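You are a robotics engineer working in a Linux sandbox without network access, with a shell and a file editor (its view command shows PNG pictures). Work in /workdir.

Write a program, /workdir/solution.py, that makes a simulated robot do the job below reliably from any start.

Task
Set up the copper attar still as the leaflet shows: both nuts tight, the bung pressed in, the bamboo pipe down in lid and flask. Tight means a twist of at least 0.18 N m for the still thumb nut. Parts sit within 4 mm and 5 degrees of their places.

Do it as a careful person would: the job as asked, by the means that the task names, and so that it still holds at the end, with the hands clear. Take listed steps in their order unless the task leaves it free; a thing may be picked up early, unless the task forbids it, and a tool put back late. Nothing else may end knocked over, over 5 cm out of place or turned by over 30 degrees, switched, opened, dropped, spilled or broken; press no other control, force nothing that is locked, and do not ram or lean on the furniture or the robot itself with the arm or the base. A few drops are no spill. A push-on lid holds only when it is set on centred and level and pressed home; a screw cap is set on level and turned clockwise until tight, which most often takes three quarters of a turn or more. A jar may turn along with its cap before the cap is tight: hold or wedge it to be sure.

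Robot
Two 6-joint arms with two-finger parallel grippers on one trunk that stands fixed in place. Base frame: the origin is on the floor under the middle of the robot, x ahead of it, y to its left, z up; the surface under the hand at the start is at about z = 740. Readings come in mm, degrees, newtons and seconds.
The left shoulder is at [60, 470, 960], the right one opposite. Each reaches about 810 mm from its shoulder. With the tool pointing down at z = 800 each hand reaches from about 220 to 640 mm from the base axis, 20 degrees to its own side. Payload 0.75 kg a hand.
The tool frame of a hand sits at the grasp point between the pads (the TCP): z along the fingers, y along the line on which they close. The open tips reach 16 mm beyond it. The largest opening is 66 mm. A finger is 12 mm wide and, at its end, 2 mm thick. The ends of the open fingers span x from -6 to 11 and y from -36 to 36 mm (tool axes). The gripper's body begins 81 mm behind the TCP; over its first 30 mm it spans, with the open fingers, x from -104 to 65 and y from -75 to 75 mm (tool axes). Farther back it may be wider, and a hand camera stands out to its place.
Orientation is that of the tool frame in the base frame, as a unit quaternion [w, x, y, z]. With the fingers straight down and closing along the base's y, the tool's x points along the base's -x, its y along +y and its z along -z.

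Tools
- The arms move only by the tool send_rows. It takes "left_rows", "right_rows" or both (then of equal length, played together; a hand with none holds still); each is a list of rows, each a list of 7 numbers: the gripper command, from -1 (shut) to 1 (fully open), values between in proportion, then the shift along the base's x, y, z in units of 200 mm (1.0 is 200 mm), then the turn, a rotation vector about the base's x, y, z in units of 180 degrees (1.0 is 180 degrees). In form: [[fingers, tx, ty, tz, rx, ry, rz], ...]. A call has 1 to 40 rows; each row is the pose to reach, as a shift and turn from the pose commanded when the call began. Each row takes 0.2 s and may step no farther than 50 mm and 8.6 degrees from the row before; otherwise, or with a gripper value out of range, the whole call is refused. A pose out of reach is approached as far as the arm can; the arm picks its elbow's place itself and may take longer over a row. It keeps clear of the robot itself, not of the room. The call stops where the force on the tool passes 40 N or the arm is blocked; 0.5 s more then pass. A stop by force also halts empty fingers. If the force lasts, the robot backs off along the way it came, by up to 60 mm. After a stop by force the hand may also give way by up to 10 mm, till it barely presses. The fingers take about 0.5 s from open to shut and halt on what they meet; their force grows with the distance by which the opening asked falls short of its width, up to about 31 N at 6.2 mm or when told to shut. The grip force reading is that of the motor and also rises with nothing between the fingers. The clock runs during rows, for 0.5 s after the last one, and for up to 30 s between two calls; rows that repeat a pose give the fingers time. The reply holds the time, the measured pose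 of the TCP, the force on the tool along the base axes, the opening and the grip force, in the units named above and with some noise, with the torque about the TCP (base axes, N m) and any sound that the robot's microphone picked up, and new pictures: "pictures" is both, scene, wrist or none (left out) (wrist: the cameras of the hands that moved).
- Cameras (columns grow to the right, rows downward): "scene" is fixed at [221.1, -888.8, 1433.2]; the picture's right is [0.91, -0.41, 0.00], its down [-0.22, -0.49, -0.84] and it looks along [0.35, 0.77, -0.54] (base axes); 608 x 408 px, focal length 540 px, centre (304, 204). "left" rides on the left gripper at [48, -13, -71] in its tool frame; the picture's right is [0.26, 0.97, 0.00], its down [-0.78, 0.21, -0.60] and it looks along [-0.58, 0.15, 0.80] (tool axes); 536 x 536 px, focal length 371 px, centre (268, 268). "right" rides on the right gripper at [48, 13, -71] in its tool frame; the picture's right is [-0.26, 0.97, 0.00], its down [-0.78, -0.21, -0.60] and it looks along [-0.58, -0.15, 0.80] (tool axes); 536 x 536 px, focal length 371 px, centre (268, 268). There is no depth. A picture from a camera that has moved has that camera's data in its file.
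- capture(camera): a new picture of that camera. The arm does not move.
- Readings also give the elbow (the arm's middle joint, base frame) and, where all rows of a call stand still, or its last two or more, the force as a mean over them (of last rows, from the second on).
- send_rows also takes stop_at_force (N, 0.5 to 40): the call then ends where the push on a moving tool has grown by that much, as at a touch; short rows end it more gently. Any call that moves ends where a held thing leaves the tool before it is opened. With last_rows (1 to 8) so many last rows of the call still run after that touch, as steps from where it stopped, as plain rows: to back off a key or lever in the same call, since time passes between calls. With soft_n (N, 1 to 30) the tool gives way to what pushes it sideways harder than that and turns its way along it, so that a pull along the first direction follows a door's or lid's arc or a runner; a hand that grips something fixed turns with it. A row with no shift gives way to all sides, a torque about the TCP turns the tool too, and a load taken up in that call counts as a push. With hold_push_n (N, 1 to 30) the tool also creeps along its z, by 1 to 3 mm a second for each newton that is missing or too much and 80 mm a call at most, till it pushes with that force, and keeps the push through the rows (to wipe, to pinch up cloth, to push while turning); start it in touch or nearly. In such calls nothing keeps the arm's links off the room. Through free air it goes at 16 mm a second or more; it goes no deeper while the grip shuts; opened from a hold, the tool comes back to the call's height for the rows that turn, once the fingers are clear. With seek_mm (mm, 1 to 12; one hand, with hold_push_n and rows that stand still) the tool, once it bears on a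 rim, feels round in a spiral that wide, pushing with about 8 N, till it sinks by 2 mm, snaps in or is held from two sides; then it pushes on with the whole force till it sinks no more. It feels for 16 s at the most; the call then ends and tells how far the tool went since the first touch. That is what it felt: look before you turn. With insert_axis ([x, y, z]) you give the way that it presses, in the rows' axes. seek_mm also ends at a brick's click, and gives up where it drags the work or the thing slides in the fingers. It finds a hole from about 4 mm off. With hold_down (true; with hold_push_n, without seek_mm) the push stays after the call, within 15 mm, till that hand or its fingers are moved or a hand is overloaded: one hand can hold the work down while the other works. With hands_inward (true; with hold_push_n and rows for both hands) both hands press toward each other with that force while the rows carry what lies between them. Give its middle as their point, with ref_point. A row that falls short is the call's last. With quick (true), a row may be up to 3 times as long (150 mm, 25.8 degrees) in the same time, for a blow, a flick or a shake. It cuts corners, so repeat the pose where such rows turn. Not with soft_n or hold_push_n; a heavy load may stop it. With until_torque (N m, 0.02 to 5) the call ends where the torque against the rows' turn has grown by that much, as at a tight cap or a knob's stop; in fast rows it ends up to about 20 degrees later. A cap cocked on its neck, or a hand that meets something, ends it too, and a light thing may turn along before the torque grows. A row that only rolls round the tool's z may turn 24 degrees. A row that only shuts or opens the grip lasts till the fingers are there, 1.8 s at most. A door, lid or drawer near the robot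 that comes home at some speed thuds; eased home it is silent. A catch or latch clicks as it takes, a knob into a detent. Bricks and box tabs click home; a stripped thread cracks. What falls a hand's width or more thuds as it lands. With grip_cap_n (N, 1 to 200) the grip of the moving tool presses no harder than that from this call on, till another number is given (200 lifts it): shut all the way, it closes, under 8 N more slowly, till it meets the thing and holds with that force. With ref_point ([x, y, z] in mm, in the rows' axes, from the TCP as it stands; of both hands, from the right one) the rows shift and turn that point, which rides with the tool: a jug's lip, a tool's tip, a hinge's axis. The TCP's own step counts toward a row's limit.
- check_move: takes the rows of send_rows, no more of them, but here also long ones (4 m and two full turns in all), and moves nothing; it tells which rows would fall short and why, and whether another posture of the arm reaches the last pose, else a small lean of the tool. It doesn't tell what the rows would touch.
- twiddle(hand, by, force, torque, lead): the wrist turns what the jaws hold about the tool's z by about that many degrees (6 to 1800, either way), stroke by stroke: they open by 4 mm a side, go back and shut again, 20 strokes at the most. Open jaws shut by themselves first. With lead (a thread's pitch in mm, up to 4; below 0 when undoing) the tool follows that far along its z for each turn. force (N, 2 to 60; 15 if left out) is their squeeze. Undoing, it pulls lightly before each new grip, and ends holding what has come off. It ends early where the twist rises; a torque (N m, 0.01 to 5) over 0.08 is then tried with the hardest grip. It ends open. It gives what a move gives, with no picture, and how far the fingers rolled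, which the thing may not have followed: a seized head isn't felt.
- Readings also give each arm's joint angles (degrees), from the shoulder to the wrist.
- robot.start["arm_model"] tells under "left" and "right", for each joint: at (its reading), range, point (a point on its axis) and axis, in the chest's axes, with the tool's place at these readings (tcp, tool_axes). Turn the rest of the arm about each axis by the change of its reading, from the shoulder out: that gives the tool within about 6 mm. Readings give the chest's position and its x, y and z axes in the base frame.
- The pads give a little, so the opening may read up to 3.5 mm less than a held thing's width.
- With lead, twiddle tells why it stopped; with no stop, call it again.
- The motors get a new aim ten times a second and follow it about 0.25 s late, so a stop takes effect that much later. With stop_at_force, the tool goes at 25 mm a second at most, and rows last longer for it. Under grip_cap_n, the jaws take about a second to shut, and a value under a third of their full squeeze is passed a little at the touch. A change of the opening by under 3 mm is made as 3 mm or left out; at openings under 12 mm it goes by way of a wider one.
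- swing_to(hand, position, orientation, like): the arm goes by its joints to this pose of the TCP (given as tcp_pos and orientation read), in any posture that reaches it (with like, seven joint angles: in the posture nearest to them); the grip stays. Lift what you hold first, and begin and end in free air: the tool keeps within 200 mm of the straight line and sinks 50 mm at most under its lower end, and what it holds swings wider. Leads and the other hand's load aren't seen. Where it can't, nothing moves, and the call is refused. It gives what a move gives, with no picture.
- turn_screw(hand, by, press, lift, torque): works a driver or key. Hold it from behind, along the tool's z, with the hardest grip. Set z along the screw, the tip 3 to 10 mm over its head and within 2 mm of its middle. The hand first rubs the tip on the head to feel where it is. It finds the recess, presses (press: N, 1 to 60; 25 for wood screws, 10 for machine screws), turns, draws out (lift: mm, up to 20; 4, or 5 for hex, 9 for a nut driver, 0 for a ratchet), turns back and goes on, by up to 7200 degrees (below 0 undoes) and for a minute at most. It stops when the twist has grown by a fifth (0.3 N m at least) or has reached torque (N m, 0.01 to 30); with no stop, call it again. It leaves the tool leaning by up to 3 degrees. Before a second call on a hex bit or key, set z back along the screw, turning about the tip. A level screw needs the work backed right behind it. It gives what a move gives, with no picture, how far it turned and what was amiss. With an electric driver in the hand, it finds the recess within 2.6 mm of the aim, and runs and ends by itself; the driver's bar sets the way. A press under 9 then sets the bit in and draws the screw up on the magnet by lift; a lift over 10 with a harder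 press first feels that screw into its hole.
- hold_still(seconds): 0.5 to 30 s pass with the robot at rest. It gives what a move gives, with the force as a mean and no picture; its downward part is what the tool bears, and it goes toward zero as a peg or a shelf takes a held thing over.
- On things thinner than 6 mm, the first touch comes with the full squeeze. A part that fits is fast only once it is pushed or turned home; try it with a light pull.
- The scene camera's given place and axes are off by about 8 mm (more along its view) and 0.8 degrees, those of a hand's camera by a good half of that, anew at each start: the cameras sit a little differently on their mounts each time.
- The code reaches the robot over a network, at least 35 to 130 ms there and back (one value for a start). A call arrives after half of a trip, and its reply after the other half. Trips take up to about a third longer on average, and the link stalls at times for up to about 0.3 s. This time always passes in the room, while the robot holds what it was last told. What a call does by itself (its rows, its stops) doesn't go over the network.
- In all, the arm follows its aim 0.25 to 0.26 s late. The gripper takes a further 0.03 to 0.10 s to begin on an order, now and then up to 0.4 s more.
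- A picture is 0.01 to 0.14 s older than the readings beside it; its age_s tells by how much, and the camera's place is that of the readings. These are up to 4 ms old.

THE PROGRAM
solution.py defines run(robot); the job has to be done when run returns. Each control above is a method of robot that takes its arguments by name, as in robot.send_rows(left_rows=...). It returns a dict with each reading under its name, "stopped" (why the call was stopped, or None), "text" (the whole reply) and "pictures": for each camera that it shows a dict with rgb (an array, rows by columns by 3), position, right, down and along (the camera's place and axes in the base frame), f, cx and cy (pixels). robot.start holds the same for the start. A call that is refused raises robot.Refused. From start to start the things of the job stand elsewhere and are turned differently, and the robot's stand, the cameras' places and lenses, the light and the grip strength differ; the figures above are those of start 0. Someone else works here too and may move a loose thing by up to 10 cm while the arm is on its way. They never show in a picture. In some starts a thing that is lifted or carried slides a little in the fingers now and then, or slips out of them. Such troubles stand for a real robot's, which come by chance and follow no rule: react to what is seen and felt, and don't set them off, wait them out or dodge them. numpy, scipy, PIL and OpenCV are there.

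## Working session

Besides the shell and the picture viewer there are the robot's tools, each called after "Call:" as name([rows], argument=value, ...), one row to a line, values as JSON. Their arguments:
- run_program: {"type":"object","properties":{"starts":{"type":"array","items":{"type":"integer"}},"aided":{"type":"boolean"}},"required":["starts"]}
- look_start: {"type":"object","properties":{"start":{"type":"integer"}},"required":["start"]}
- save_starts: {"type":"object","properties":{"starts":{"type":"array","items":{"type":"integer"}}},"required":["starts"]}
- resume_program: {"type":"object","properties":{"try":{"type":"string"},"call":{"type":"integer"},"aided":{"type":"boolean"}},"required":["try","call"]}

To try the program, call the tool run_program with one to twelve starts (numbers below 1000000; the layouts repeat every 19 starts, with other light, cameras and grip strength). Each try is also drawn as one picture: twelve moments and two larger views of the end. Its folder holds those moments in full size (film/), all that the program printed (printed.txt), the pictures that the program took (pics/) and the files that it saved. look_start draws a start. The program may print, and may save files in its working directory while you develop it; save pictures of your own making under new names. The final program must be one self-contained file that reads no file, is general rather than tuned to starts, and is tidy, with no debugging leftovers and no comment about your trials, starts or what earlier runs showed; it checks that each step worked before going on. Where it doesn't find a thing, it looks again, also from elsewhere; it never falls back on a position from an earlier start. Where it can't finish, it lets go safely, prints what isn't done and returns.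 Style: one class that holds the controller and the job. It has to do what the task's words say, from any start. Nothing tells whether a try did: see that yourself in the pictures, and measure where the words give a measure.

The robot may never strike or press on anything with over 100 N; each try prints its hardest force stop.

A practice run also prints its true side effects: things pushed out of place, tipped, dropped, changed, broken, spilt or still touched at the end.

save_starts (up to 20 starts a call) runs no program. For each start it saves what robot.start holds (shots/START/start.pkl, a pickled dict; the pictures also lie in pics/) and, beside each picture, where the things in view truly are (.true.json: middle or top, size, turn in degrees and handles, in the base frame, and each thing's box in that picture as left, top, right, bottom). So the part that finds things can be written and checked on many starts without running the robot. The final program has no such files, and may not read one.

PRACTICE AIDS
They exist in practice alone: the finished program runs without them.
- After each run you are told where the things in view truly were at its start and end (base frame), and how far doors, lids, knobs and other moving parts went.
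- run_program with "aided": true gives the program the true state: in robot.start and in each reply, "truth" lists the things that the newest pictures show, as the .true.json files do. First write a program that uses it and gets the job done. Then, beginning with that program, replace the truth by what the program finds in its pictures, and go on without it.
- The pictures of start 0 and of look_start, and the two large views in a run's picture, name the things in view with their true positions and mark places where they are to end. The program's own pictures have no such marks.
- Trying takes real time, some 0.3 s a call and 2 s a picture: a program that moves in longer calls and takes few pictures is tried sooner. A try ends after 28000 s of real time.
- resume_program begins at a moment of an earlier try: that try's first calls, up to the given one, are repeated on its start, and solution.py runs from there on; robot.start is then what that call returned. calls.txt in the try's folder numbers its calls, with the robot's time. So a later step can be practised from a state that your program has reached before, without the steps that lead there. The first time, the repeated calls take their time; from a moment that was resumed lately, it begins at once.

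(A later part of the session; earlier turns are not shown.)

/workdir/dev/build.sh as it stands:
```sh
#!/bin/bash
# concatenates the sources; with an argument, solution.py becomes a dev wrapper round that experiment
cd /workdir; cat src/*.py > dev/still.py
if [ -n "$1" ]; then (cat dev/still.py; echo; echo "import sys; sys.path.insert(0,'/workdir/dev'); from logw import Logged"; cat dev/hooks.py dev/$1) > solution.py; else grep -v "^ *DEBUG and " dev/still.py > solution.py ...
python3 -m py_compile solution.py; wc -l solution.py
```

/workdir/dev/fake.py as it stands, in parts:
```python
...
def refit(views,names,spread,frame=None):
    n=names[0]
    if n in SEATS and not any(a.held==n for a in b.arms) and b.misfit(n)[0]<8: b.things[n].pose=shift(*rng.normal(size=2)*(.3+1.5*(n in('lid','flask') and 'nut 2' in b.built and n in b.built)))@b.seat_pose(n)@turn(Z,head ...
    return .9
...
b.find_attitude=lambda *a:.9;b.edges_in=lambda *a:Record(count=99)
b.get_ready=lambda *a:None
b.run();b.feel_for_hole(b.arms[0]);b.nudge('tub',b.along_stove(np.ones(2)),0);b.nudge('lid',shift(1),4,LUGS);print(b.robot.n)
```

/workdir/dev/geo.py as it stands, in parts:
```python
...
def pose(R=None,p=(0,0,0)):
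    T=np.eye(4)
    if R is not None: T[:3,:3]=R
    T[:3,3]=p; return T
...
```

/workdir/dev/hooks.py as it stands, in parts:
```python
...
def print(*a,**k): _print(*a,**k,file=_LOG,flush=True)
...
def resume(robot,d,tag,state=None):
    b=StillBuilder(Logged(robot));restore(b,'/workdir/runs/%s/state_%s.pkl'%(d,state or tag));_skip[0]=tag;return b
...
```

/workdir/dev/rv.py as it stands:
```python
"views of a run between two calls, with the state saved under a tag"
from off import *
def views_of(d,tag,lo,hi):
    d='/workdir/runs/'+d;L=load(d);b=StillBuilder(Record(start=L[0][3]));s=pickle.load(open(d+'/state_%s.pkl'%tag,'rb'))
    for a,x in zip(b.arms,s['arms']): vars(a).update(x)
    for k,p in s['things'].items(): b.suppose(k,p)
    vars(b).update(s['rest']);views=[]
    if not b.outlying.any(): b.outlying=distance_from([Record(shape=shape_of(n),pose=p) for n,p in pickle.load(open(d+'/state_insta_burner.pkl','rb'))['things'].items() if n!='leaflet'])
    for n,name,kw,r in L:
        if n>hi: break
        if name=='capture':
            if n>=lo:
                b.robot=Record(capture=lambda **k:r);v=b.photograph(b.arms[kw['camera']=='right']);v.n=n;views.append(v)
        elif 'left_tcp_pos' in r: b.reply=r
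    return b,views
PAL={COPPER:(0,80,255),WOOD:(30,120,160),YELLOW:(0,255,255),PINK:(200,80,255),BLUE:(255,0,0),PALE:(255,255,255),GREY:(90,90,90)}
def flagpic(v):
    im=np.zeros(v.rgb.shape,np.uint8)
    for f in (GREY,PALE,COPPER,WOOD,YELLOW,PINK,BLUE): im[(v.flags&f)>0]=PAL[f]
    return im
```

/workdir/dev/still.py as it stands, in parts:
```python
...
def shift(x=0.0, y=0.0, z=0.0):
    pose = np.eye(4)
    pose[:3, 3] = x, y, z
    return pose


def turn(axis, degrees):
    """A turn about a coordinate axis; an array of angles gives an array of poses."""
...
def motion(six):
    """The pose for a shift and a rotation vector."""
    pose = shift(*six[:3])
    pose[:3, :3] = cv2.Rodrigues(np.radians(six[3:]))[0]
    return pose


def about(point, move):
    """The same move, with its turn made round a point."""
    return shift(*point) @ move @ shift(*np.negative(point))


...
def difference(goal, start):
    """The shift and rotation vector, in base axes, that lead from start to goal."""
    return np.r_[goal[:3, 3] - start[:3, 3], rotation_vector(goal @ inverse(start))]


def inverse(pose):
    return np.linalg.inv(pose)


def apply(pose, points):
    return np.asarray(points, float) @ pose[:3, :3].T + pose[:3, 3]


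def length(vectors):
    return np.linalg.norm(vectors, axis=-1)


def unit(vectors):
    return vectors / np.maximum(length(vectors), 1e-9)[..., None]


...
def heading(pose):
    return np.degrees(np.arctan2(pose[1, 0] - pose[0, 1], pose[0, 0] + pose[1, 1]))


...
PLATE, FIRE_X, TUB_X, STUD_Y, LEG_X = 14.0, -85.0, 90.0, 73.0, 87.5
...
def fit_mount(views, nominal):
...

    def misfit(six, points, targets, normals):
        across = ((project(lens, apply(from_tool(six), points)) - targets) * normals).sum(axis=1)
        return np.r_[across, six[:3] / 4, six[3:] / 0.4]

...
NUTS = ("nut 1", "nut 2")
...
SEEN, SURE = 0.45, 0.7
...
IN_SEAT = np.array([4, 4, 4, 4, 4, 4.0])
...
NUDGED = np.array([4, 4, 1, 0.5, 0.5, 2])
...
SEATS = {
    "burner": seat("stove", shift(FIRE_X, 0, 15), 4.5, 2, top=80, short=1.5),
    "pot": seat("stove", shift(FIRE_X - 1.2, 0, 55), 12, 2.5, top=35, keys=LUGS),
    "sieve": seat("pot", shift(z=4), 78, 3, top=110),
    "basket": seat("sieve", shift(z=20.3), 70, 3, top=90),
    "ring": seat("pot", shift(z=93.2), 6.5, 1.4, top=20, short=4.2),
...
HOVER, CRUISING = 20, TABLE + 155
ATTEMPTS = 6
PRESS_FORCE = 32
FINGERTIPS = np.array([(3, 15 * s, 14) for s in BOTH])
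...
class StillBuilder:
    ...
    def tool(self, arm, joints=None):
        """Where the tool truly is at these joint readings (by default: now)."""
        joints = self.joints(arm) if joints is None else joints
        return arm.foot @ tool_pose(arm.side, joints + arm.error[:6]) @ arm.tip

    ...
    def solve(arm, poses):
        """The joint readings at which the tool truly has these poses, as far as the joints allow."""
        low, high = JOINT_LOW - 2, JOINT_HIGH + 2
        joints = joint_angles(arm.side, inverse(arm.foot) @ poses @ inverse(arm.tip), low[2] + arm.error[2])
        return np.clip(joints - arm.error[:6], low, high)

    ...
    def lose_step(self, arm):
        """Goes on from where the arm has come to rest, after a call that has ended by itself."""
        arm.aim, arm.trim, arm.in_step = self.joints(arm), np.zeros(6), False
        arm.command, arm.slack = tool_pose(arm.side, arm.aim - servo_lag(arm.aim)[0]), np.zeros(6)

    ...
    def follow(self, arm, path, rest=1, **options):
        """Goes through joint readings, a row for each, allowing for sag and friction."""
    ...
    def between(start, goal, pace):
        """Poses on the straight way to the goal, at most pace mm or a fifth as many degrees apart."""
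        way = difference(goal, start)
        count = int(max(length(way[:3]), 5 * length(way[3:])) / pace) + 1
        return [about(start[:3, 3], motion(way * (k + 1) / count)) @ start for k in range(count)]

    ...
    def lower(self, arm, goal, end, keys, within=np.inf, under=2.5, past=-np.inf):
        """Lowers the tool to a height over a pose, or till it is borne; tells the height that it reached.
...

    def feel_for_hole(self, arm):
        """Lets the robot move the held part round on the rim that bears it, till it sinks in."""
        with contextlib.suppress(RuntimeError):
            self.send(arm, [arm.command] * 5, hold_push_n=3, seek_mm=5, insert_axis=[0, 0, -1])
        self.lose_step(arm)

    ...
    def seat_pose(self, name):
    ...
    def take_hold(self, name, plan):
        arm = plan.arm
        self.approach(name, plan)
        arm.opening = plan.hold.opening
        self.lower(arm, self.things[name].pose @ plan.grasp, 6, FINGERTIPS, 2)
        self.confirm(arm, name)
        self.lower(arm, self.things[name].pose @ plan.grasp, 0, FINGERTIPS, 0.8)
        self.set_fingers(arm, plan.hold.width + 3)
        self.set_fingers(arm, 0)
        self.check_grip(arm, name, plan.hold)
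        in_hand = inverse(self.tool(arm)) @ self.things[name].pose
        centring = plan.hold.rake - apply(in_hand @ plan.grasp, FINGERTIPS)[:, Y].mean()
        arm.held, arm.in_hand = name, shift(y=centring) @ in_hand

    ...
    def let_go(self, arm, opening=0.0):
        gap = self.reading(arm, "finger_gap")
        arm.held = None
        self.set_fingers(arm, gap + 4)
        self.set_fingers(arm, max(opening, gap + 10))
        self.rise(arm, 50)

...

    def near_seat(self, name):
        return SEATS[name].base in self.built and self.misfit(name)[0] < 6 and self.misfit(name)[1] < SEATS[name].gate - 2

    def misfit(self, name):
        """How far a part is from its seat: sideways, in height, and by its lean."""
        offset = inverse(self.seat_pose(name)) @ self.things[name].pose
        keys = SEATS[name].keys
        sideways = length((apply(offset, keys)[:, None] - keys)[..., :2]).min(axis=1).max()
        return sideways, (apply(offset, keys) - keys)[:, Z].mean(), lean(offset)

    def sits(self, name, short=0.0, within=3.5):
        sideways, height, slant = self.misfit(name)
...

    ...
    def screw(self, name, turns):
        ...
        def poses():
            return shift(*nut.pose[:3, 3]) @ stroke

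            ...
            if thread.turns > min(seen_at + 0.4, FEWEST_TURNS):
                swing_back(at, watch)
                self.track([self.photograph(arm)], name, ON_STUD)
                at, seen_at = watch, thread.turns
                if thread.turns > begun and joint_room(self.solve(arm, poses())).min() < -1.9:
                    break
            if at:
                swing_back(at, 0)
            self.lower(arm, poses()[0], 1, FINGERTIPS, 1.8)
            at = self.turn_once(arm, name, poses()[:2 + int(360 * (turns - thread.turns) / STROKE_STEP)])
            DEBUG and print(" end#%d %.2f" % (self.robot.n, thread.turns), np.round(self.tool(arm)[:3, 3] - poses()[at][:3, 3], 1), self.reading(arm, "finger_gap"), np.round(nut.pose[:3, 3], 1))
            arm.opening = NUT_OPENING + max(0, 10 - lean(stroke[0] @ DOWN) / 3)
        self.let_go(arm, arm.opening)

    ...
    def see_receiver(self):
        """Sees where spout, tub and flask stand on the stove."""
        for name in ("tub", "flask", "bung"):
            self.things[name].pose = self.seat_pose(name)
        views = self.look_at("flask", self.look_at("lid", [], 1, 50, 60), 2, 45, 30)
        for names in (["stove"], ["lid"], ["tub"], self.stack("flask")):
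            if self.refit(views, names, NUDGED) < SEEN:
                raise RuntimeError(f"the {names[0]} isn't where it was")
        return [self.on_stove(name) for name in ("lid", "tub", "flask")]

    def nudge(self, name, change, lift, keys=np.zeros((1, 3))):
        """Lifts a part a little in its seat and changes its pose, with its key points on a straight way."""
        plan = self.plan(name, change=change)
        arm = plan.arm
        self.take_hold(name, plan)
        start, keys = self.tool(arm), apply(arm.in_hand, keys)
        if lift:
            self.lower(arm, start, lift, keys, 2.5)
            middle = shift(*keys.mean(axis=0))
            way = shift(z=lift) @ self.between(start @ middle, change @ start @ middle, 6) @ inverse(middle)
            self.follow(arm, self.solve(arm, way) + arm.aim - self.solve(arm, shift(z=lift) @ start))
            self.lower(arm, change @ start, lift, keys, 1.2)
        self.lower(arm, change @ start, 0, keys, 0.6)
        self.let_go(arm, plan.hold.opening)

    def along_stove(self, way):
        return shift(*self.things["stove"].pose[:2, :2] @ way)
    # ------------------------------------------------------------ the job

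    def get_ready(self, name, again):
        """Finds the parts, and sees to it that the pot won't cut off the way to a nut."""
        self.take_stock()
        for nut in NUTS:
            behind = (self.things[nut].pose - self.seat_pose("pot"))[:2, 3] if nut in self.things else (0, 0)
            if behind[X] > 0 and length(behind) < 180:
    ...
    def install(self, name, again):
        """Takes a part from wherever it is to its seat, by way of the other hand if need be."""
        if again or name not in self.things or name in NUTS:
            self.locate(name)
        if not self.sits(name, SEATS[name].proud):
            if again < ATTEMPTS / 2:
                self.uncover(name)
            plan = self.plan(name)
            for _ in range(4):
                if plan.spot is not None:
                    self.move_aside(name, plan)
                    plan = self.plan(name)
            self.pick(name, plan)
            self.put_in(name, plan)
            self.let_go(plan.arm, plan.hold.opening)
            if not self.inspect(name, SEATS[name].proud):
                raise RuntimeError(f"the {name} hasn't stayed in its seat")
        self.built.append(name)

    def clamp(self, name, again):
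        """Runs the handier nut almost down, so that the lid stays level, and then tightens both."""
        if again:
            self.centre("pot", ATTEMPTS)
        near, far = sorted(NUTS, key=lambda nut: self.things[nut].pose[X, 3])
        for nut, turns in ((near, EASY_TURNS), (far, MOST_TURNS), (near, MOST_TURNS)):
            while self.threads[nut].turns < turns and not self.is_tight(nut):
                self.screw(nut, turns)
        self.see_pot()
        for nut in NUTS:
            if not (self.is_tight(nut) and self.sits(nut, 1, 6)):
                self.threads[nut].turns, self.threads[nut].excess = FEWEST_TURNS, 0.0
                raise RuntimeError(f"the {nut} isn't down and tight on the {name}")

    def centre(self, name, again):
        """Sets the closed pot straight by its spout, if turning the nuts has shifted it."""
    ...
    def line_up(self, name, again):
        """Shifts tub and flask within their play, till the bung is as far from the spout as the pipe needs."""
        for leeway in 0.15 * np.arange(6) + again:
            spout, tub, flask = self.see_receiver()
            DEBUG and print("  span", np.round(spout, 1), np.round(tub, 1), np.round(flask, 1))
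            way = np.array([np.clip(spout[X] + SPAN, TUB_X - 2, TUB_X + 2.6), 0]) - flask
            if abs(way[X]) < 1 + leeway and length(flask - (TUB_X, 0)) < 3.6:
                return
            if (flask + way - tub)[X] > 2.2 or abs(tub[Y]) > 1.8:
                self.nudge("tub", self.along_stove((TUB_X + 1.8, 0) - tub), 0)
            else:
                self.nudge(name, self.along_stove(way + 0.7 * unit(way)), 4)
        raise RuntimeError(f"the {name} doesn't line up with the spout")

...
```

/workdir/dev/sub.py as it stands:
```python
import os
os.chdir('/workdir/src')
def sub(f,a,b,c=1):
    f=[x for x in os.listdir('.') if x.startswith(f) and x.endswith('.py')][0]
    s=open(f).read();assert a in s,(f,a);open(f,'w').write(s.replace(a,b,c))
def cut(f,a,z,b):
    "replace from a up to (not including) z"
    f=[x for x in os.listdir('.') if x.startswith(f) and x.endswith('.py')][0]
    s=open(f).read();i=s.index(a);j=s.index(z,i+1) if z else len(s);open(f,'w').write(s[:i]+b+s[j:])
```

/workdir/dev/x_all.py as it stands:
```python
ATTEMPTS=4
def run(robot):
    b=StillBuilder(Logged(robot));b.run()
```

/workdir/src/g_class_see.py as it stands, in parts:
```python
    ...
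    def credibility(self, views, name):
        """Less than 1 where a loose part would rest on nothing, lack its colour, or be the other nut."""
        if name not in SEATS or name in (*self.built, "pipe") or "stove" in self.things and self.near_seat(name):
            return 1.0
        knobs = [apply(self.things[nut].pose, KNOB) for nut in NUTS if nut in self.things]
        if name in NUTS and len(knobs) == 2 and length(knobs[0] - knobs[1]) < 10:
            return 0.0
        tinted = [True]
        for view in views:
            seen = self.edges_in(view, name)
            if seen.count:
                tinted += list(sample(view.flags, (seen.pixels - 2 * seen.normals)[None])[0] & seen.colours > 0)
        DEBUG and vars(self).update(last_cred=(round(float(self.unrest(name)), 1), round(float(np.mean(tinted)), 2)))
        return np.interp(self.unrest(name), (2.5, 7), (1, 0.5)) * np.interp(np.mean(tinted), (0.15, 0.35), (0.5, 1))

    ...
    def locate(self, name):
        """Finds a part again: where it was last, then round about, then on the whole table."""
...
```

```bash
cd /workdir; cat > dev/le.py <<'EOF'
import glob,re,numpy as np
A=[];G=[];N=[]
for f in sorted(glob.glob('/workdir/runs/05[023]_*/dev.txt')+glob.glob('/workdir/runs/049_*/dev.txt')):
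    for l in open(f):
        m=re.search(r'(-?[\d.]+)/([\d.]+)(!\d+)? \|[^|]* end#(\d+)',l)
        if m: A.append((float(m[1]),float(m[2]),f.split('/')[-2],m[4]))
        m=re.search(r'(-?[\d.]+)/([\d.]+)(!\d+)? \|  gap',l)
        if m: G.append((float(m[1]),float(m[2]),f.split('/')[-2],l[:16]))
        m=re.search(r'(-?[\d.]+)/([\d.]+)(!\d+)? \|  stove.*(span|pot \[[^,]*\] \[)',l)
        if m and 'confirm' in l: N.append((float(m[1]),float(m[2]),m[4][:4]))
for X in A,G:
    a=np.array([x[:2] for x in X]);print(len(a),np.percentile(a,[0,1,50,99,100],axis=0).T.round(1));print([x for x in X if x[0]>4.5 or x[0]<-3.5 or x[1]>4.5])
print(sorted(N))
EOF
python3 dev/le.py
```

```text
725 [[-7.  -1.4  0.5  1.8  2. ]
 [ 0.   0.2  1.1  2.   8.2]]
[(-7.0, 0.4, '049_start46', '693'), (-1.4, 5.0, '050_start86', '687'), (0.3, 8.2, '050_start86', '707')]
459 [[-2.5 -2.3 -0.1  0.8  0.8]
 [ 0.   0.1  0.6  1.1  1.3]]
[]
[(-0.1, 0.6, 'span'), (0.0, 0.5, 'pot '), (-0.0, 0.8, 'pot '), (0.0, 1.0, 'pot '), (0.0, 1.2, 'pot '), (-0.0, 1.4, 'span'), (0.1, 0.4, 'pot '), (0.1, 0.5, 'pot '), (0.1, 0.6, 'span'), (0.1, 0.7, 'pot '), (0.1, 0.7, 'span'), (0.1, 0.8, 'pot '), (0.1, 0.8, 'span'), (0.1, 0.8, 'span'), (0.2, 0.2, 'pot '), (0.2, 0.5, 'pot '), (0.2, 0.6, 'pot '), (0.2, 0.6, 'pot '), (0.2, 0.6, 'pot '), (0.2, 0.7, 'pot '), (0.2, 1.1, 'pot '), (0.2, 8.4, 'pot '), (0.3, 0.4, 'pot '), (0.3, 0.5, 'pot '), (0.3, 0.6, 'span'), (0.3, 0.7, 'pot '), (0.3, 0.7, 'span'), (0.3, 0.8, 'pot '), (0.3, 1.1, 'pot '), (0.3, 1.1, 'span'), (0.4, 0.4, 'span'), (0.4, 0.8, 'pot '), (0.4, 2.6, 'pot '), (0.5, 0.3, 'pot '), (0.5, 1.5, 'pot '), (0.6, 0.7, 'pot '), (0.6, 0.7, 'span'), (0.6, 0.9, 'pot '), (0.6, 3.1, 'pot '), (0.7, 0.4, 'pot '), (0.7, 0.5, 'pot '), (0.7, 0.5, 'pot '), (0.7, 0.6, 'pot '), (0.7, 0.8, 'pot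 '), (0.8, 0.6, 'pot '), (0.8, 3.0, 'pot '), (0.9, 0.8, 'pot '), (1.0, 1.1, 'pot '), (1.0, 3.8, 'pot '), (1.2, 1.9, 'pot '), (1.7, 1.6, 'pot '), (1.7, 1.7, 'pot '), (1.7, 2.7, 'pot '), (3.5, 1.5, 'pot '), (4.6, 2.5, 'span'), (4.8, 1.1, 'pot '), (4.8, 2.5, 'span'), (5.2, 4.9, 'span'), (5.6, 4.2, 'span')]
```

```bash
cd /workdir/dev; cat > ed.py <<'EOF'
from sub import *
sub('a_','''def inverse(pose):''','''def partway(start, goal, share):
    return about(start[:3, 3], motion(share * difference(goal, start))) @ start


def inverse(pose):''')
sub('f_','''[about(start[:3, 3], motion(way * (k + 1) / count)) @ start for k in range(count)]''','''[partway(start, goal, (k + 1) / count) for k in range(count)]''')
sub('f_','''    def feel_for_hole(self, arm):''','''    def straddle(self, arm, goal, within):
        """Brings the open fingers down round a part, and makes sure that they have got there."""
        self.lower(arm, goal, 0, FINGERTIPS, within)
        if length(apply(self.tool(arm), FINGERTIPS) - apply(goal, FINGERTIPS)).max() > 6:
            raise RuntimeError(f"the {arm.name} fingers don't get round the part")

    def feel_for_hole(self, arm):''')
sub('h_','''self.lower(arm, self.things[name].pose @ plan.grasp, 0, FINGERTIPS, 0.8)''','''self.straddle(arm, self.things[name].pose @ plan.grasp, 0.8)''')
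sub('h_','''self.lower(arm, poses()[0], 1, FINGERTIPS, 1.8)''','''self.straddle(arm, shift(z=1) @ poses()[0], 1.8)''')
sub('h_','''            if self.refit(views, names, NUDGED) < SEEN:
''','''            if self.refit(views, names, NUDGED) < SEEN + 0.1 and self.refit(views, names, 2 * IN_SEAT) < SEEN:
''')
cut('h_','''    def nudge(''','''    def along_stove(''','''    def nudge(self, name, change, lift, keys=np.zeros((1, 3))):
        """Lifts a part a little in its seat and changes its pose, with its key points on a straight way.

        Where it doesn't come down again, it is taken back towards where it was.
        """
        plan = self.plan(name, change=change)
        arm = plan.arm
        self.take_hold(name, plan)
        start, keys = self.tool(arm), apply(arm.in_hand, keys)
        middle = shift(*keys.mean(axis=0))
        ends = start @ middle, change @ start @ middle
        if lift:
            self.lower(arm, start, lift, keys, 2.5, lift - 1.5)
            way = shift(z=lift) @ self.between(*ends, 6) @ inverse(middle)
            self.follow(arm, self.solve(arm, way) + arm.aim - self.solve(arm, shift(z=lift) @ start))
        for share, height in ((1, lift), (0.5, 2 * lift), (0, 2 * lift)):
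            goal = partway(*ends, share) @ inverse(middle)
            if lift:
                self.lower(arm, goal, height, keys, 1.2)
            if self.lower(arm, goal, 0, keys, 0.6) < 3:
                break
        self.let_go(arm, plan.hold.opening)

''')
sub('i_','''            if abs(way[X]) < 1 + leeway and length(flask - (TUB_X, 0)) < 3.6:
                return
            if (flask + way - tub)[X] > 2.2 or abs(tub[Y]) > 1.8:
                self.nudge("tub", self.along_stove((TUB_X + 1.8, 0) - tub), 0)
            else:
                self.nudge(name, self.along_stove(way + 0.7 * unit(way)), 4)
''','''            if not self.sits(name, 0, 6):
                change = self.seat_pose(name) @ inverse(self.things[name].pose)
                self.nudge(name, about(self.seat_pose(name)[:3, 3], turn(Z, -heading(change))) @ change, 4)
            elif abs(way[X]) < 1 + leeway and length(flask - (TUB_X, 0)) < 3.6:
                return
            elif (flask + way - tub)[X] > 2.2 or abs(tub[Y]) > 1.8:
                self.nudge("tub", self.along_stove((TUB_X + 1.8, 0) - tub), 0)
            else:
                self.nudge(name, self.along_stove(way + 0.7 * unit(way)), 3)
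''')
sub('i_','''            self.centre("pot", ATTEMPTS)
''','''            self.centre("pot", 6)
''')
sub('i_','''        if again or name not in self.things or name in NUTS:
            self.locate(name)
''','''        if again or name not in self.things or name in NUTS:
            self.locate(name)
        if again and name == "pipe" and self.misfit(name)[0] > 100:
            self.centre("pot", again)
            self.line_up("flask", again)
''')
sub('e_','ATTEMPTS = 6','ATTEMPTS = 8')
EOF
python3 ed.py; sed -i 's/ATTEMPTS=4/ATTEMPTS=5/' x_all.py; bash build.sh x_all.py; sed -i 's/^b.get_ready=/b.credibility=lambda *a:1;b.get_ready=/' fake.py; timeout 500 python3 fake.py 2>&1 | tail -5
cat > e24.py <<'EOF'
from rv import *
b,vs=views_of('053_start110','line__flask',1535,1569);print([v.n for v in vs])
for k in range(0,len(vs),3):
    b.look_at=lambda *a:vs[k:k+3];print(np.round(b.see_receiver(),1),np.round(b.misfit('flask'),1),np.round(b.things['bung'].pose[:3,3]))
EOF
python3 e24.py; grep -n "" ../runs/053_start110/calls.txt | sed -n '1530,1545p'
```

```text
2182 solution.py
install pipe
The still is set up.
nudge tub
nudge lid
924
[1538, 1541, 1544, 1546, 1549, 1552, 1554, 1557, 1560, 1562, 1565, 1568]
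  stove [0.91, 0.88]  lid [0.89, 0.87]  tub [0.43, 0.79]  flask [0.19, 0.37, 0.34]  flask [0.4, 0.84][[-85.2   1.4]
 [ 90.5   2.5]
 [ 86.5  18. ]] [16.4  7.  16.3] [537. 104. 874.]
  stove [0.91, 0.89]  lid [0.88, 0.85]  tub [0.74, 0.83]  flask [0.2, 0.33, 0.31]  flask [0.35, 0.83][[-85.2   1.2]
 [ 90.1   2.4]
 [ 86.3  18.1]] [16.4  7.1 16.4] [538. 104. 873.]
  stove [0.91, 0.88]  lid [0.89, 0.87]  tub [0.79, 0.79]  flask [0.17, 0.33, 0.33]  flask [0.38, 0.84][[-85.3   1.1]
 [ 90.6   2.1]
 [ 86.5  18. ]] [16.8  7.  16.4] [538. 104. 873.]
  stove [0.9, 0.88]  lid [0.9, 0.86]  tub [0.82, 0.8]  flask [0.17, 0.33, 0.33]  flask [0.36, 0.83][[-85.2   1.1]
 [ 90.6   2.1]
 [ 86.5  18. ]] [16.8  7.1 16.4] [538. 104. 874.]
1530:1530 2752.0 s send_rows
1531:1531 2753.0 s send_rows
1532:1532 2754.0 s send_rows
1533:1533 2755.0 s send_rows
1534:1534 2756.2 s send_rows
1535:1535 2757.6 s send_rows
1536:1536 2760.2 s send_rows
1537:1537 2764.2 s send_rows
1538:1538 2764.2 s capture
1539:1539 2769.3 s send_rows
1540:1540 2771.1 s send_rows
1541:1541 2771.2 s capture
1542:1542 2776.4 s send_rows
1543:1543 2781.0 s send_rows
1544:1544 2781.1 s capture
1545:1545 2788.3 s send_rows
```

```bash
cd /workdir/dev; cat > ed.py <<'EOF'
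from sub import *
cut('h_','''    def near_seat(self, name):''','''    def misfit(''','''    def near_seat(self, name):
        if "stove" not in self.things or SEATS[name].base not in self.built:
            return False
        sideways, height, _ = self.misfit(name)
        return sideways < 6 and -SEATS[name].sunk - 5 < height < SEATS[name].gate - 2

''')
sub('g_',''' or "stove" in self.things and self.near_seat(name):''',''' or self.near_seat(name):''')
EOF
python3 ed.py; cat > x_r.py <<'EOF'
ATTEMPTS=4
def run(robot):
    b=resume(robot,'053_start110','line__flask')
    for a in b.arms: b.lose_step(a);a.parked=True;a.opening=66
    b.run()
EOF
bash build.sh x_r.py; df -h /workdir | tail -1
```

```text
2187 solution.py
/dev/vda        252G  9.3G   72G  12% /
```

Call:
resume_program(try="053_start110", call=1569)

```text
start 110: the program ran to its end; ended at 3069 s after 113 calls; force stops 0; side effects: none; picture: runs/054_start110/film.png
truly, at the start (base frame, mm): clay stove middle [526.0, 7.0, 787.0], turned 95.0 degrees; spirit burner middle [457.0, 406.0, 757.0], turned -103.0 degrees; still pot middle [538.0, 269.0, 800.0], turned -91.0 degrees; steam sieve middle [649.0, 452.0, 785.0], turned -5.0 degrees; petal basket middle [472.0, 541.0, 770.0], turned 1.0 degrees; sealing ring middle [306.0, 81.0, 744.0], turned -96.0 degrees; still lid middle [300.0, 302.0, 766.0], turned -1.0 degrees; cooling tub middle [555.0, -292.0, 772.0], turned -93.0 degrees; receiver flask middle [490.0, -470.0, 802.0], turned 160.0 degrees; bamboo pipe middle [384.0, -332.0, 811.0], turned -95.0 degrees; still thumb nut middle [263.0, -131.0, 748.0], turned 170.0 degrees; still thumb nut middle [242.0, 107.0, 751.0], turned 105.0 degrees; cork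 bung middle [386.0, -124.0, 752.0], turned -108.0 degrees; nut holder middle [310.0, -65.0, 750.0], turned -90.0 degrees; pipe holder middle [384.0, -332.0, 782.0], turned -95.0 degrees
truly, at the end (base frame, mm): clay stove middle [527.0, 7.0, 787.0], turned 95.0 degrees; still pot middle [531.0, -79.0, 855.0], turned 94.0 degrees; sealing ring middle [531.0, -78.0, 893.0], turned -145.0 degrees; still lid middle [533.0, -78.0, 923.0], turned 94.0 degrees; cooling tub middle [516.0, 97.0, 787.0], turned 117.0 degrees; receiver flask middle [517.0, 97.0, 822.0], turned -20.0 degrees; bamboo pipe middle [525.0, 10.0, 928.0], turned 95.0 degrees; still thumb nut middle [459.0, -85.0, 908.0], turned -10.0 degrees; still thumb nut middle [604.0, -74.0, 908.0], turned -173.0 degrees; cork bung middle [517.0, 97.0, 884.0], turned -127.0 degrees; pipe holder middle [383.0, -332.0, 782.0], turned -95.0 degrees
```

```bash
cd /workdir; cut -c1-400 runs/054_start110/dev.txt | head -14; rm -rf bak/src_054; cp -r src bak/src_054; bash dev/build.sh x_all.py
```

```text
== saved line__flask call 0 t=2863 cpu 2
  stove [0.9, 0.88]  lid [0.91, 0.87]  tub [0.43, 0.79]  flask [0.19, 0.36, 0.32]  flask [0.37, 0.83]  span [-85.4   1.4] [90.4  2.1] [86.4 18.1]
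  misfit 16.9 z7.1 t16.4
 plan flask left cost 6.6 tilt 24 w 29.5 at (508,92,765) lean 16 
  confirm#14 0.90 34.3/1.4 19.2/1.0 11.6/0.6 7.8/0.5 6.4/0.7 |  confirm#20 0.90 0.3/2.4 0.1/2.0 -2.9/2.0 -1.3/2.7 -1.1/1.4 -0.7/0.8 | 3.7/0.3 | 5.3/2.0 3.1/1.1 | 2.8/1.4 2.0/0.8 1.8/0.7 0.7/1.2 0.6/1.2 0.6/1.1 0.5/1.0 0.8/0.5 0.7/1.0 |  stove [0.88, 0.86]  lid [0.92, 0.89]  tub [0.44, 0.78]  flask [0.85, 0.82]  span [-84.6   1. ] [91.5  2.3] [91.8  1.4]
  misfit 1.2 z0.2 t0.0

== saved insta_pipe call 55 t=2967 cpu 13
  misfit 379.1 z-117.6 t0.7
 plan pipe right cost 12.4 tilt 42 w 16 at (392,-332,752) lean 0 
  confirm#58 0.78 31.5/1.7!1 18.0/0.5 10.7/0.3 8.2/0.4 6.1/0.4 |  confirm#64 0.83 0.6/2.4 0.2/1.4 -0.5/0.8 |  gap 14.5
  lid [0.86, 0.84]  bung [0.85, 0.85]  pipe [0.53, 0.79]  hold#79 (-4.1,-0.1,2.8,3.5,-3.4,4.6)
 34.5/4.9 34.1/1.2 30.3/2.1 30.4/0.7 |  lid [0.86, 0.83]  bung [0.88, 0.87]  pipe [0.83, 0.81]  hold#85 (-4.0,-0.2,2.9,3.6,-3.4,4.7)
2185 solution.py
```

Call:
run_program(starts=[117,114,121,122,123,124,125,126,128])

```text
start 117: the program ran to its end; ended at 2368 s after 1287 calls; force stops 0; side effects: none; picture: runs/055_start117/film.png
truly, at the start (base frame, mm): clay stove middle [533.0, 29.0, 787.0], turned -88.0 degrees; spirit burner middle [324.0, 504.0, 757.0], turned 42.0 degrees; still pot middle [571.0, 319.0, 800.0], turned -95.0 degrees; steam sieve middle [755.0, 395.0, 785.0], turned -26.0 degrees; petal basket middle [555.0, 525.0, 770.0], turned -125.0 degrees; sealing ring middle [360.0, 135.0, 744.0], turned -90.0 degrees; still lid middle [375.0, 318.0, 766.0], turned 0.0 degrees; cooling tub middle [616.0, -246.0, 772.0], turned 88.0 degrees; receiver flask middle [693.0, -409.0, 802.0], turned -168.0 degrees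; bamboo pipe middle [468.0, -329.0, 811.0], turned -112.0 degrees; still thumb nut middle [378.0, 207.0, 753.0], turned 167.0 degrees; still thumb nut middle [397.0, -135.0, 748.0], turned -1.0 degrees; cork bung middle [315.0, -217.0, 752.0], turned -93.0 degrees; nut holder middle [360.0, -15.0, 750.0], turned -90.0 degrees; pipe holder middle [468.0, -329.0, 782.0], turned -112.0 degrees
truly, at the end (base frame, mm): clay stove middle [534.0, 29.0, 787.0], turned -88.0 degrees; still pot middle [532.0, 115.0, 855.0], turned -88.0 degrees; sealing ring middle [533.0, 116.0, 893.0], turned -139.0 degrees; still lid middle [533.0, 114.0, 923.0], turned 92.0 degrees; cooling tub middle [535.0, -62.0, 787.0], turned 90.0 degrees; receiver flask middle [535.0, -63.0, 822.0], turned -126.0 degrees; bamboo pipe middle [534.0, 25.0, 929.0], turned -89.0 degrees; still thumb nut middle [605.0, 117.0, 908.0], turned -56.0 degrees; cork bung middle [535.0, -63.0, 884.0], turned 54.0 degrees; pipe holder middle [466.0, -329.0, 782.0], turned -112.0 degrees

start 114: the program ran to its end; ended at 2149 s after 1254 calls; force stops 0; side effects: none; picture: runs/055_start114/film.png
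truly, at the start (base frame, mm): clay stove middle [548.0, 5.0, 787.0], turned -93.0 degrees; spirit burner middle [315.0, 437.0, 757.0], turned -21.0 degrees; still pot middle [592.0, 264.0, 800.0], turned -90.0 degrees; steam sieve middle [640.0, 437.0, 785.0], turned 104.0 degrees; petal basket middle [467.0, 431.0, 770.0], turned -102.0 degrees; sealing ring middle [360.0, 85.0, 744.0], turned -90.0 degrees; still lid middle [355.0, 260.0, 766.0], turned -5.0 degrees; cooling tub middle [542.0, -304.0, 772.0], turned -97.0 degrees; receiver flask middle [711.0, -442.0, 802.0], turned -157.0 degrees; bamboo pipe middle [424.0, -362.0, 811.0], turned -87.0 degrees; still thumb nut middle [387.0, -152.0, 748.0], turned 92.0 degrees; still thumb nut middle [366.0, -94.0, 748.0], turned 32.0 degrees; cork bung middle [392.0, -216.0, 752.0], turned -98.0 degrees; nut holder middle [342.0, -46.0, 750.0], turned -105.0 degrees; pipe holder middle [424.0, -362.0, 782.0], turned -87.0 degrees
truly, at the end (base frame, mm): clay stove middle [548.0, 5.0, 787.0], turned -93.0 degrees; still pot middle [553.0, 89.0, 855.0], turned -94.0 degrees; sealing ring middle [555.0, 91.0, 893.0], turned -144.0 degrees; still lid middle [553.0, 91.0, 923.0], turned -94.0 degrees; cooling tub middle [545.0, -86.0, 787.0], turned -174.0 degrees; receiver flask middle [544.0, -87.0, 822.0], turned -120.0 degrees; bamboo pipe middle [548.0, 2.0, 930.0], turned -93.0 degrees; still thumb nut middle [480.0, 95.0, 908.0], turned 127.0 degrees; still thumb nut middle [625.0, 84.0, 908.0], turned -11.0 degrees; cork bung middle [544.0, -86.0, 884.0], turned -33.0 degrees; pipe holder middle [423.0, -362.0, 782.0], turned -87.0 degrees

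start 121: the program crashed; ended at 541 s after 302 calls; force stops 0; side effects: st nut2 is still touched; picture: runs/055_start121/film.png
truly, at the start (base frame, mm): clay stove middle [505.0, -35.0, 787.0], turned -88.0 degrees; spirit burner middle [293.0, 401.0, 757.0], turned 110.0 degrees; still pot middle [489.0, 241.0, 800.0], turned -89.0 degrees; steam sieve middle [610.0, 377.0, 785.0], turned -88.0 degrees; petal basket middle [433.0, 414.0, 770.0], turned -20.0 degrees; sealing ring middle [323.0, 23.0, 744.0], turned -90.0 degrees; still lid middle [314.0, 207.0, 766.0], turned -8.0 degrees; cooling tub middle [494.0, -318.0, 772.0], turned -174.0 degrees; receiver flask middle [545.0, -472.0, 802.0], turned -27.0 degrees; bamboo pipe middle [383.0, -391.0, 811.0], turned -89.0 degrees; still thumb nut middle [305.0, -352.0, 748.0], turned -78.0 degrees; still thumb nut middle [377.0, 12.0, 756.0], turned 45.0 degrees; cork bung middle [372.0, -162.0, 752.0], turned 14.0 degrees; nut holder middle [310.0, -115.0, 750.0], turned -90.0 degrees; pipe holder middle [383.0, -391.0, 782.0], turned -89.0 degrees
truly, at the end (base frame, mm): clay stove middle [505.0, -35.0, 787.0], turned -88.0 degrees; spirit burner middle [500.0, 51.0, 772.0], turned -18.0 degrees; still pot middle [502.0, 50.0, 855.0], turned -89.0 degrees; petal basket middle [503.0, 50.0, 850.0], turned 12.0 degrees; sealing ring middle [323.0, 23.0, 744.0], turned -90.0 degrees; still lid middle [314.0, 207.0, 766.0], turned -8.0 degrees; cooling tub middle [494.0, -318.0, 772.0], turned -174.0 degrees; receiver flask middle [545.0, -472.0, 802.0], turned -27.0 degrees; bamboo pipe middle [383.0, -391.0, 811.0], turned -89.0 degrees; still thumb nut middle [305.0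, -352.0, 748.0], turned -78.0 degrees; still thumb nut middle [379.0, 15.0, 803.0], turned 45.0 degrees; cork bung middle [372.0, -162.0, 752.0], turned 14.0 degrees; nut holder middle [310.0, -115.0, 750.0], turned -90.0 degrees; leaflet middle [762.0, -2.0, 873.0], turned -77.0 degrees; pipe holder middle [383.0, -391.0, 782.0], turned -89.0 degrees
Traceback (most recent call last):
  File "solution.py", line 2185, in run
    b=StillBuilder(Logged(robot));b.run()
                                  ~~~~~^^
  File "solution.py", line 2098, in run
    while steps and self.persist(*steps[0]):
                    ~~~~~~~~~~~~^^^^^^^^^^^
  File "solution.py", line 2170, in _p
    save(b,tag);r=_persist(b,step,name)
                  ~~~~~~~~^^^^^^^^^^^^^
  File "solution.py", line 2084, in persist
    step(name, again)
    ~~~~^^^^^^^^^^^^^
  File "solution.py", line 1989, in install
    self.uncover(name)
    ~~~~~~~~~~~~^^^^^^
  File "solution.py", line 1978, in uncover
    self.move_aside(nut, self.plan(nut, aside=True))
    ~~~~~~~~~~~~~~~^^^^^^^^^^^^^^^^^^^^^^^^^^^^^^^^^
  File "solution.py", line 1962, in move_aside
    self.measure(plan.arm, at_seat=False)
    ~~~~~~~~~~~~^^^^^^^^^^^^^^^^^^^^^^^^^
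  File "solution.py", line 2138, in g
    show(self,r,*a,**k);return r
    ~~~~^^^^^^^^^^^^^^^
TypeError: <lambda>() got an unexpected keyword argument 'at_seat'

start 122: the program crashed; ended at 201 s after 86 calls; force stops 0; side effects: st nut1 is still touched; picture: runs/055_start122/film.png
truly, at the start (base frame, mm): clay stove middle [515.0, -50.0, 787.0], turned -90.0 degrees; spirit burner middle [376.0, 428.0, 757.0], turned 14.0 degrees; still pot middle [579.0, 210.0, 800.0], turned -86.0 degrees; steam sieve middle [467.0, 360.0, 785.0], turned 179.0 degrees; petal basket middle [665.0, 368.0, 770.0], turned -1.0 degrees; sealing ring middle [339.0, 27.0, 744.0], turned -92.0 degrees; still lid middle [341.0, 240.0, 766.0], turned 0.0 degrees; cooling tub middle [607.0, -325.0, 772.0], turned -16.0 degrees; receiver flask middle [560.0, -490.0, 802.0], turned 179.0 degrees; bamboo pipe middle [394.0, -392.0, 811.0], turned -92.0 degrees; still thumb nut middle [637.0, -68.0, 748.0], turned 47.0 degrees; still thumb nut middle [382.0, 56.0, 756.0], turned -96.0 degrees; cork bung middle [324.0, -346.0, 752.0], turned -20.0 degrees; nut holder middle [360.0, -115.0, 750.0], turned -90.0 degrees; pipe holder middle [394.0, -392.0, 782.0], turned -92.0 degrees
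truly, at the end (base frame, mm): clay stove middle [515.0, -50.0, 787.0], turned -90.0 degrees; spirit burner middle [376.0, 428.0, 757.0], turned 14.0 degrees; still pot middle [579.0, 210.0, 800.0], turned -86.0 degrees; steam sieve middle [467.0, 360.0, 785.0], turned 179.0 degrees; petal basket middle [665.0, 368.0, 770.0], turned -1.0 degrees; sealing ring middle [339.0, 27.0, 744.0], turned -92.0 degrees; still lid middle [341.0, 240.0, 766.0], turned 0.0 degrees; cooling tub middle [607.0, -325.0, 772.0], turned -16.0 degrees; receiver flask middle [560.0, -490.0, 802.0], turned 179.0 degrees; bamboo pipe middle [394.0, -392.0, 811.0], turned -92.0 degrees; still thumb nut middle [635.0, -68.0, 787.0], turned 48.0 degrees; still thumb nut middle [382.0, 56.0, 756.0], turned -96.0 degrees; cork bung middle [324.0, -346.0, 752.0], turned -20.0 degrees; leaflet middle [806.0, -26.0, 873.0], turned -86.0 degrees; nut holder middle [360.0, -115.0, 750.0], turned -90.0 degrees; pipe holder middle [394.0, -392.0, 782.0], turned -92.0 degrees
Traceback (most recent call last):
  File "solution.py", line 2185, in run
    b=StillBuilder(Logged(robot));b.run()
                                  ~~~~~^^
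  File "solution.py", line 2098, in run
    while steps and self.persist(*steps[0]):
                    ~~~~~~~~~~~~^^^^^^^^^^^
  File "solution.py", line 2170, in _p
    save(b,tag);r=_persist(b,step,name)
                  ~~~~~~~~^^^^^^^^^^^^^
  File "solution.py", line 2084, in persist
    step(name, again)
    ~~~~^^^^^^^^^^^^^
  File "solution.py", line 1954, in get_ready
    self.persist(self.fetch, nut)
    ~~~~~~~~~~~~^^^^^^^^^^^^^^^^^
  File "solution.py", line 2170, in _p
    save(b,tag);r=_persist(b,step,name)
                  ~~~~~~~~^^^^^^^^^^^^^
  File "solution.py", line 2084, in persist
    step(name, again)
    ~~~~^^^^^^^^^^^^^
  File "solution.py", line 1958, in fetch
    self.move_aside(name, self.plan(name, aside=True))
    ~~~~~~~~~~~~~~~^^^^^^^^^^^^^^^^^^^^^^^^^^^^^^^^^^^
  File "solution.py", line 1962, in move_aside
    self.measure(plan.arm, at_seat=False)
    ~~~~~~~~~~~~^^^^^^^^^^^^^^^^^^^^^^^^^
  File "solution.py", line 2138, in g
    show(self,r,*a,**k);return r
    ~~~~^^^^^^^^^^^^^^^
TypeError: <lambda>() got an unexpected keyword argument 'at_seat'

start 123: the program ran to its end; ended at 2259 s after 1156 calls; force stops 0; side effects: none; picture: runs/055_start123/film.png
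truly, at the start (base frame, mm): clay stove middle [465.0, 0.0, 787.0], turned -90.0 degrees; spirit burner middle [261.0, 470.0, 757.0], turned -128.0 degrees; still pot middle [619.0, 329.0, 800.0], turned 174.0 degrees; steam sieve middle [641.0, 494.0, 785.0], turned 115.0 degrees; petal basket middle [402.0, 539.0, 770.0], turned -21.0 degrees; sealing ring middle [305.0, 73.0, 744.0], turned -92.0 degrees; still lid middle [379.0, 322.0, 766.0], turned 6.0 degrees; cooling tub middle [479.0, -286.0, 772.0], turned 92.0 degrees; receiver flask middle [546.0, -423.0, 802.0], turned 79.0 degrees; bamboo pipe middle [360.0, -321.0, 811.0], turned -87.0 degrees; still thumb nut middle [304.0, -167.0, 748.0], turned 169.0 degrees; still thumb nut middle [599.0, -81.0, 748.0], turned -123.0 degrees; cork bung middle [259.0, -346.0, 752.0], turned 74.0 degrees; nut holder middle [310.0, -65.0, 750.0], turned -90.0 degrees; pipe holder middle [360.0, -321.0, 782.0], turned -87.0 degrees
truly, at the end (base frame, mm): clay stove middle [465.0, 0.0, 787.0], turned -90.0 degrees; still pot middle [465.0, 86.0, 855.0], turned 91.0 degrees; still lid middle [467.0, 85.0, 923.0], turned 91.0 degrees; cooling tub middle [466.0, -92.0, 787.0], turned -90.0 degrees; receiver flask middle [467.0, -92.0, 822.0], turned 119.0 degrees; bamboo pipe middle [467.0, -4.0, 929.0], turned -90.0 degrees; still thumb nut middle [538.0, 87.0, 908.0], turned -162.0 degrees; still thumb nut middle [392.0, 84.0, 908.0], turned -93.0 degrees; cork bung middle [467.0, -92.0, 884.0], turned -41.0 degrees; pipe holder middle [358.0, -321.0, 782.0], turned -88.0 degrees

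start 124: the program ran to its end; ended at 1915 s after 1019 calls; force stops 0; side effects: none; picture: runs/055_start124/film.png
truly, at the start (base frame, mm): clay stove middle [541.0, -49.0, 787.0], turned -91.0 degrees; spirit burner middle [594.0, 366.0, 757.0], turned 119.0 degrees; still pot middle [560.0, 211.0, 800.0], turned -93.0 degrees; steam sieve middle [719.0, 361.0, 785.0], turned -67.0 degrees; petal basket middle [473.0, 422.0, 770.0], turned 105.0 degrees; sealing ring middle [357.0, -17.0, 744.0], turned -81.0 degrees; still lid middle [364.0, 243.0, 766.0], turned -5.0 degrees; cooling tub middle [642.0, -403.0, 772.0], turned -65.0 degrees; receiver flask middle [576.0, -588.0, 802.0], turned -89.0 degrees; bamboo pipe middle [363.0, -364.0, 811.0], turned -77.0 degrees; still thumb nut middle [357.0, -30.0, 748.0], turned -143.0 degrees; still thumb nut middle [375.0, -159.0, 760.0], turned -138.0 degrees; cork bung middle [465.0, -270.0, 752.0], turned -5.0 degrees; nut holder middle [381.0, -165.0, 750.0], turned -119.0 degrees; pipe holder middle [363.0, -364.0, 782.0], turned -77.0 degrees
truly, at the end (base frame, mm): clay stove middle [541.0, -49.0, 787.0], turned -91.0 degrees; still pot middle [546.0, 36.0, 855.0], turned -93.0 degrees; still lid middle [545.0, 38.0, 923.0], turned -92.0 degrees; cooling tub middle [642.0, -403.0, 772.0], turned -65.0 degrees; receiver flask middle [576.0, -588.0, 802.0], turned -89.0 degrees; bamboo pipe middle [363.0, -364.0, 811.0], turned -77.0 degrees; still thumb nut middle [619.0, 33.0, 908.0], turned 174.0 degrees; still thumb nut middle [473.0, 40.0, 909.0], turned 17.0 degrees; cork bung middle [465.0, -270.0, 752.0], turned -5.0 degrees; pipe holder middle [363.0, -364.0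, 782.0], turned -77.0 degrees

start 125: the program ran to its end; ended at 1984 s after 1045 calls; force stops 0; side effects: none; picture: runs/055_start125/film.png
truly, at the start (base frame, mm): clay stove middle [430.0, -57.0, 787.0], turned -93.0 degrees; spirit burner middle [268.0, 477.0, 757.0], turned -149.0 degrees; still pot middle [482.0, 221.0, 800.0], turned -91.0 degrees; steam sieve middle [503.0, 438.0, 785.0], turned -147.0 degrees; petal basket middle [326.0, 376.0, 770.0], turned -4.0 degrees; sealing ring middle [253.0, 56.0, 744.0], turned 179.0 degrees; still lid middle [275.0, 218.0, 766.0], turned 0.0 degrees; cooling tub middle [551.0, -333.0, 772.0], turned -33.0 degrees; receiver flask middle [513.0, -523.0, 802.0], turned 85.0 degrees; bamboo pipe middle [391.0, -384.0, 811.0], turned -107.0 degrees; still thumb nut middle [214.0, -341.0, 748.0], turned 0.0 degrees; still thumb nut middle [213.0, -33.0, 748.0], turned -100.0 degrees; cork bung middle [251.0, -238.0, 752.0], turned -94.0 degrees; nut holder middle [260.0, -115.0, 750.0], turned -90.0 degrees; leaflet middle [708.0, 34.0, 873.0], turned -98.0 degrees; pipe holder middle [391.0, -384.0, 782.0], turned -107.0 degrees
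truly, at the end (base frame, mm): clay stove middle [430.0, -57.0, 787.0], turned -94.0 degrees; still pot middle [434.0, 29.0, 855.0], turned -92.0 degrees; still lid middle [435.0, 28.0, 923.0], turned -93.0 degrees; cooling tub middle [424.0, -148.0, 787.0], turned -155.0 degrees; receiver flask middle [424.0, -148.0, 822.0], turned -8.0 degrees; bamboo pipe middle [429.0, -60.0, 930.0], turned -94.0 degrees; cork bung middle [424.0, -148.0, 884.0], turned 127.0 degrees; pipe holder middle [390.0, -384.0, 782.0], turned -108.0 degrees

start 126: the program crashed; ended at 158 s after 77 calls; force stops 0; side effects: st lamp is still touched; picture: runs/055_start126/film.png
truly, at the start (base frame, mm): clay stove middle [474.0, -121.0, 787.0], turned -87.0 degrees; spirit burner middle [301.0, 352.0, 757.0], turned 28.0 degrees; still pot middle [540.0, 196.0, 800.0], turned -84.0 degrees; steam sieve middle [536.0, 386.0, 785.0], turned 116.0 degrees; petal basket middle [410.0, 353.0, 770.0], turned 0.0 degrees; sealing ring middle [303.0, -28.0, 744.0], turned -87.0 degrees; still lid middle [314.0, 174.0, 766.0], turned 13.0 degrees; cooling tub middle [657.0, -324.0, 772.0], turned 177.0 degrees; receiver flask middle [643.0, -532.0, 802.0], turned 130.0 degrees; bamboo pipe middle [379.0, -458.0, 811.0], turned -82.0 degrees; still thumb nut middle [247.0, -185.0, 748.0], turned -6.0 degrees; still thumb nut middle [315.0, -294.0, 748.0], turned 92.0 degrees; cork bung middle [284.0, -480.0, 752.0], turned -166.0 degrees; nut holder middle [310.0, -165.0, 750.0], turned -90.0 degrees; pipe holder middle [379.0, -458.0, 782.0], turned -82.0 degrees
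truly, at the end (base frame, mm): clay stove middle [474.0, -121.0, 787.0], turned -87.0 degrees; spirit burner middle [305.0, 351.0, 800.0], turned 28.0 degrees; still pot middle [540.0, 196.0, 800.0], turned -84.0 degrees; steam sieve middle [536.0, 386.0, 785.0], turned 116.0 degrees; petal basket middle [410.0, 353.0, 770.0], turned 0.0 degrees; sealing ring middle [303.0, -28.0, 744.0], turned -87.0 degrees; still lid middle [314.0, 174.0, 766.0], turned 13.0 degrees; cooling tub middle [657.0, -324.0, 772.0], turned 177.0 degrees; receiver flask middle [643.0, -532.0, 802.0], turned 130.0 degrees; bamboo pipe middle [379.0, -458.0, 811.0], turned -82.0 degrees; still thumb nut middle [247.0, -185.0, 748.0], turned -6.0 degrees; still thumb nut middle [315.0, -294.0, 748.0], turned 92.0 degrees; cork bung middle [284.0, -480.0, 752.0], turned -166.0 degrees; pipe holder middle [379.0, -458.0, 782.0], turned -82.0 degrees
Traceback (most recent call last):
  File "solution.py", line 2185, in run
    b=StillBuilder(Logged(robot));b.run()
                                  ~~~~~^^
  File "solution.py", line 2098, in run
    while steps and self.persist(*steps[0]):
                    ~~~~~~~~~~~~^^^^^^^^^^^
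  File "solution.py", line 2170, in _p
    save(b,tag);r=_persist(b,step,name)
                  ~~~~~~~~^^^^^^^^^^^^^
  File "solution.py", line 2084, in persist
    step(name, again)
    ~~~~^^^^^^^^^^^^^
  File "solution.py", line 1993, in install
    self.move_aside(name, plan)
    ~~~~~~~~~~~~~~~^^^^^^^^^^^^
  File "solution.py", line 1962, in move_aside
    self.measure(plan.arm, at_seat=False)
    ~~~~~~~~~~~~^^^^^^^^^^^^^^^^^^^^^^^^^
  File "solution.py", line 2138, in g
    show(self,r,*a,**k);return r
    ~~~~^^^^^^^^^^^^^^^
TypeError: <lambda>() got an unexpected keyword argument 'at_seat'

start 128: the program ran to its end; ended at 2517 s after 1483 calls; force stops 0; side effects: none; picture: runs/055_start128/film.png
truly, at the start (base frame, mm): clay stove middle [519.0, -2.0, 787.0], turned -84.0 degrees; spirit burner middle [437.0, 390.0, 757.0], turned -165.0 degrees; still pot middle [512.0, 269.0, 800.0], turned -92.0 degrees; steam sieve middle [693.0, 389.0, 785.0], turned 67.0 degrees; petal basket middle [486.0, 493.0, 770.0], turned -123.0 degrees; sealing ring middle [324.0, 79.0, 744.0], turned -75.0 degrees; still lid middle [322.0, 261.0, 766.0], turned -2.0 degrees; cooling tub middle [562.0, -273.0, 772.0], turned -73.0 degrees; receiver flask middle [582.0, -446.0, 802.0], turned -112.0 degrees; bamboo pipe middle [332.0, -376.0, 811.0], turned -69.0 degrees; still thumb nut middle [286.0, -225.0, 748.0], turned -180.0 degrees; still thumb nut middle [326.0, 108.0, 748.0], turned -141.0 degrees; cork bung middle [309.0, -160.0, 752.0], turned -42.0 degrees; nut holder middle [310.0, -65.0, 750.0], turned -90.0 degrees; pipe holder middle [332.0, -376.0, 782.0], turned -69.0 degrees
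truly, at the end (base frame, mm): clay stove middle [519.0, -2.0, 787.0], turned -84.0 degrees; still pot middle [511.0, 82.0, 855.0], turned -82.0 degrees; sealing ring middle [511.0, 83.0, 893.0], turned -77.0 degrees; still lid middle [513.0, 81.0, 923.0], turned 98.0 degrees; cooling tub middle [530.0, -93.0, 787.0], turned -146.0 degrees; receiver flask middle [531.0, -93.0, 822.0], turned -156.0 degrees; bamboo pipe middle [522.0, -6.0, 927.0], turned -84.0 degrees; still thumb nut middle [439.0, 72.0, 908.0], turned -84.0 degrees; still thumb nut middle [584.0, 93.0, 908.0], turned 131.0 degrees; cork bung middle [531.0, -92.0, 884.0], turned 32.0 degrees; pipe holder middle [331.0, -376.0, 782.0], turned -69.0 degrees
```

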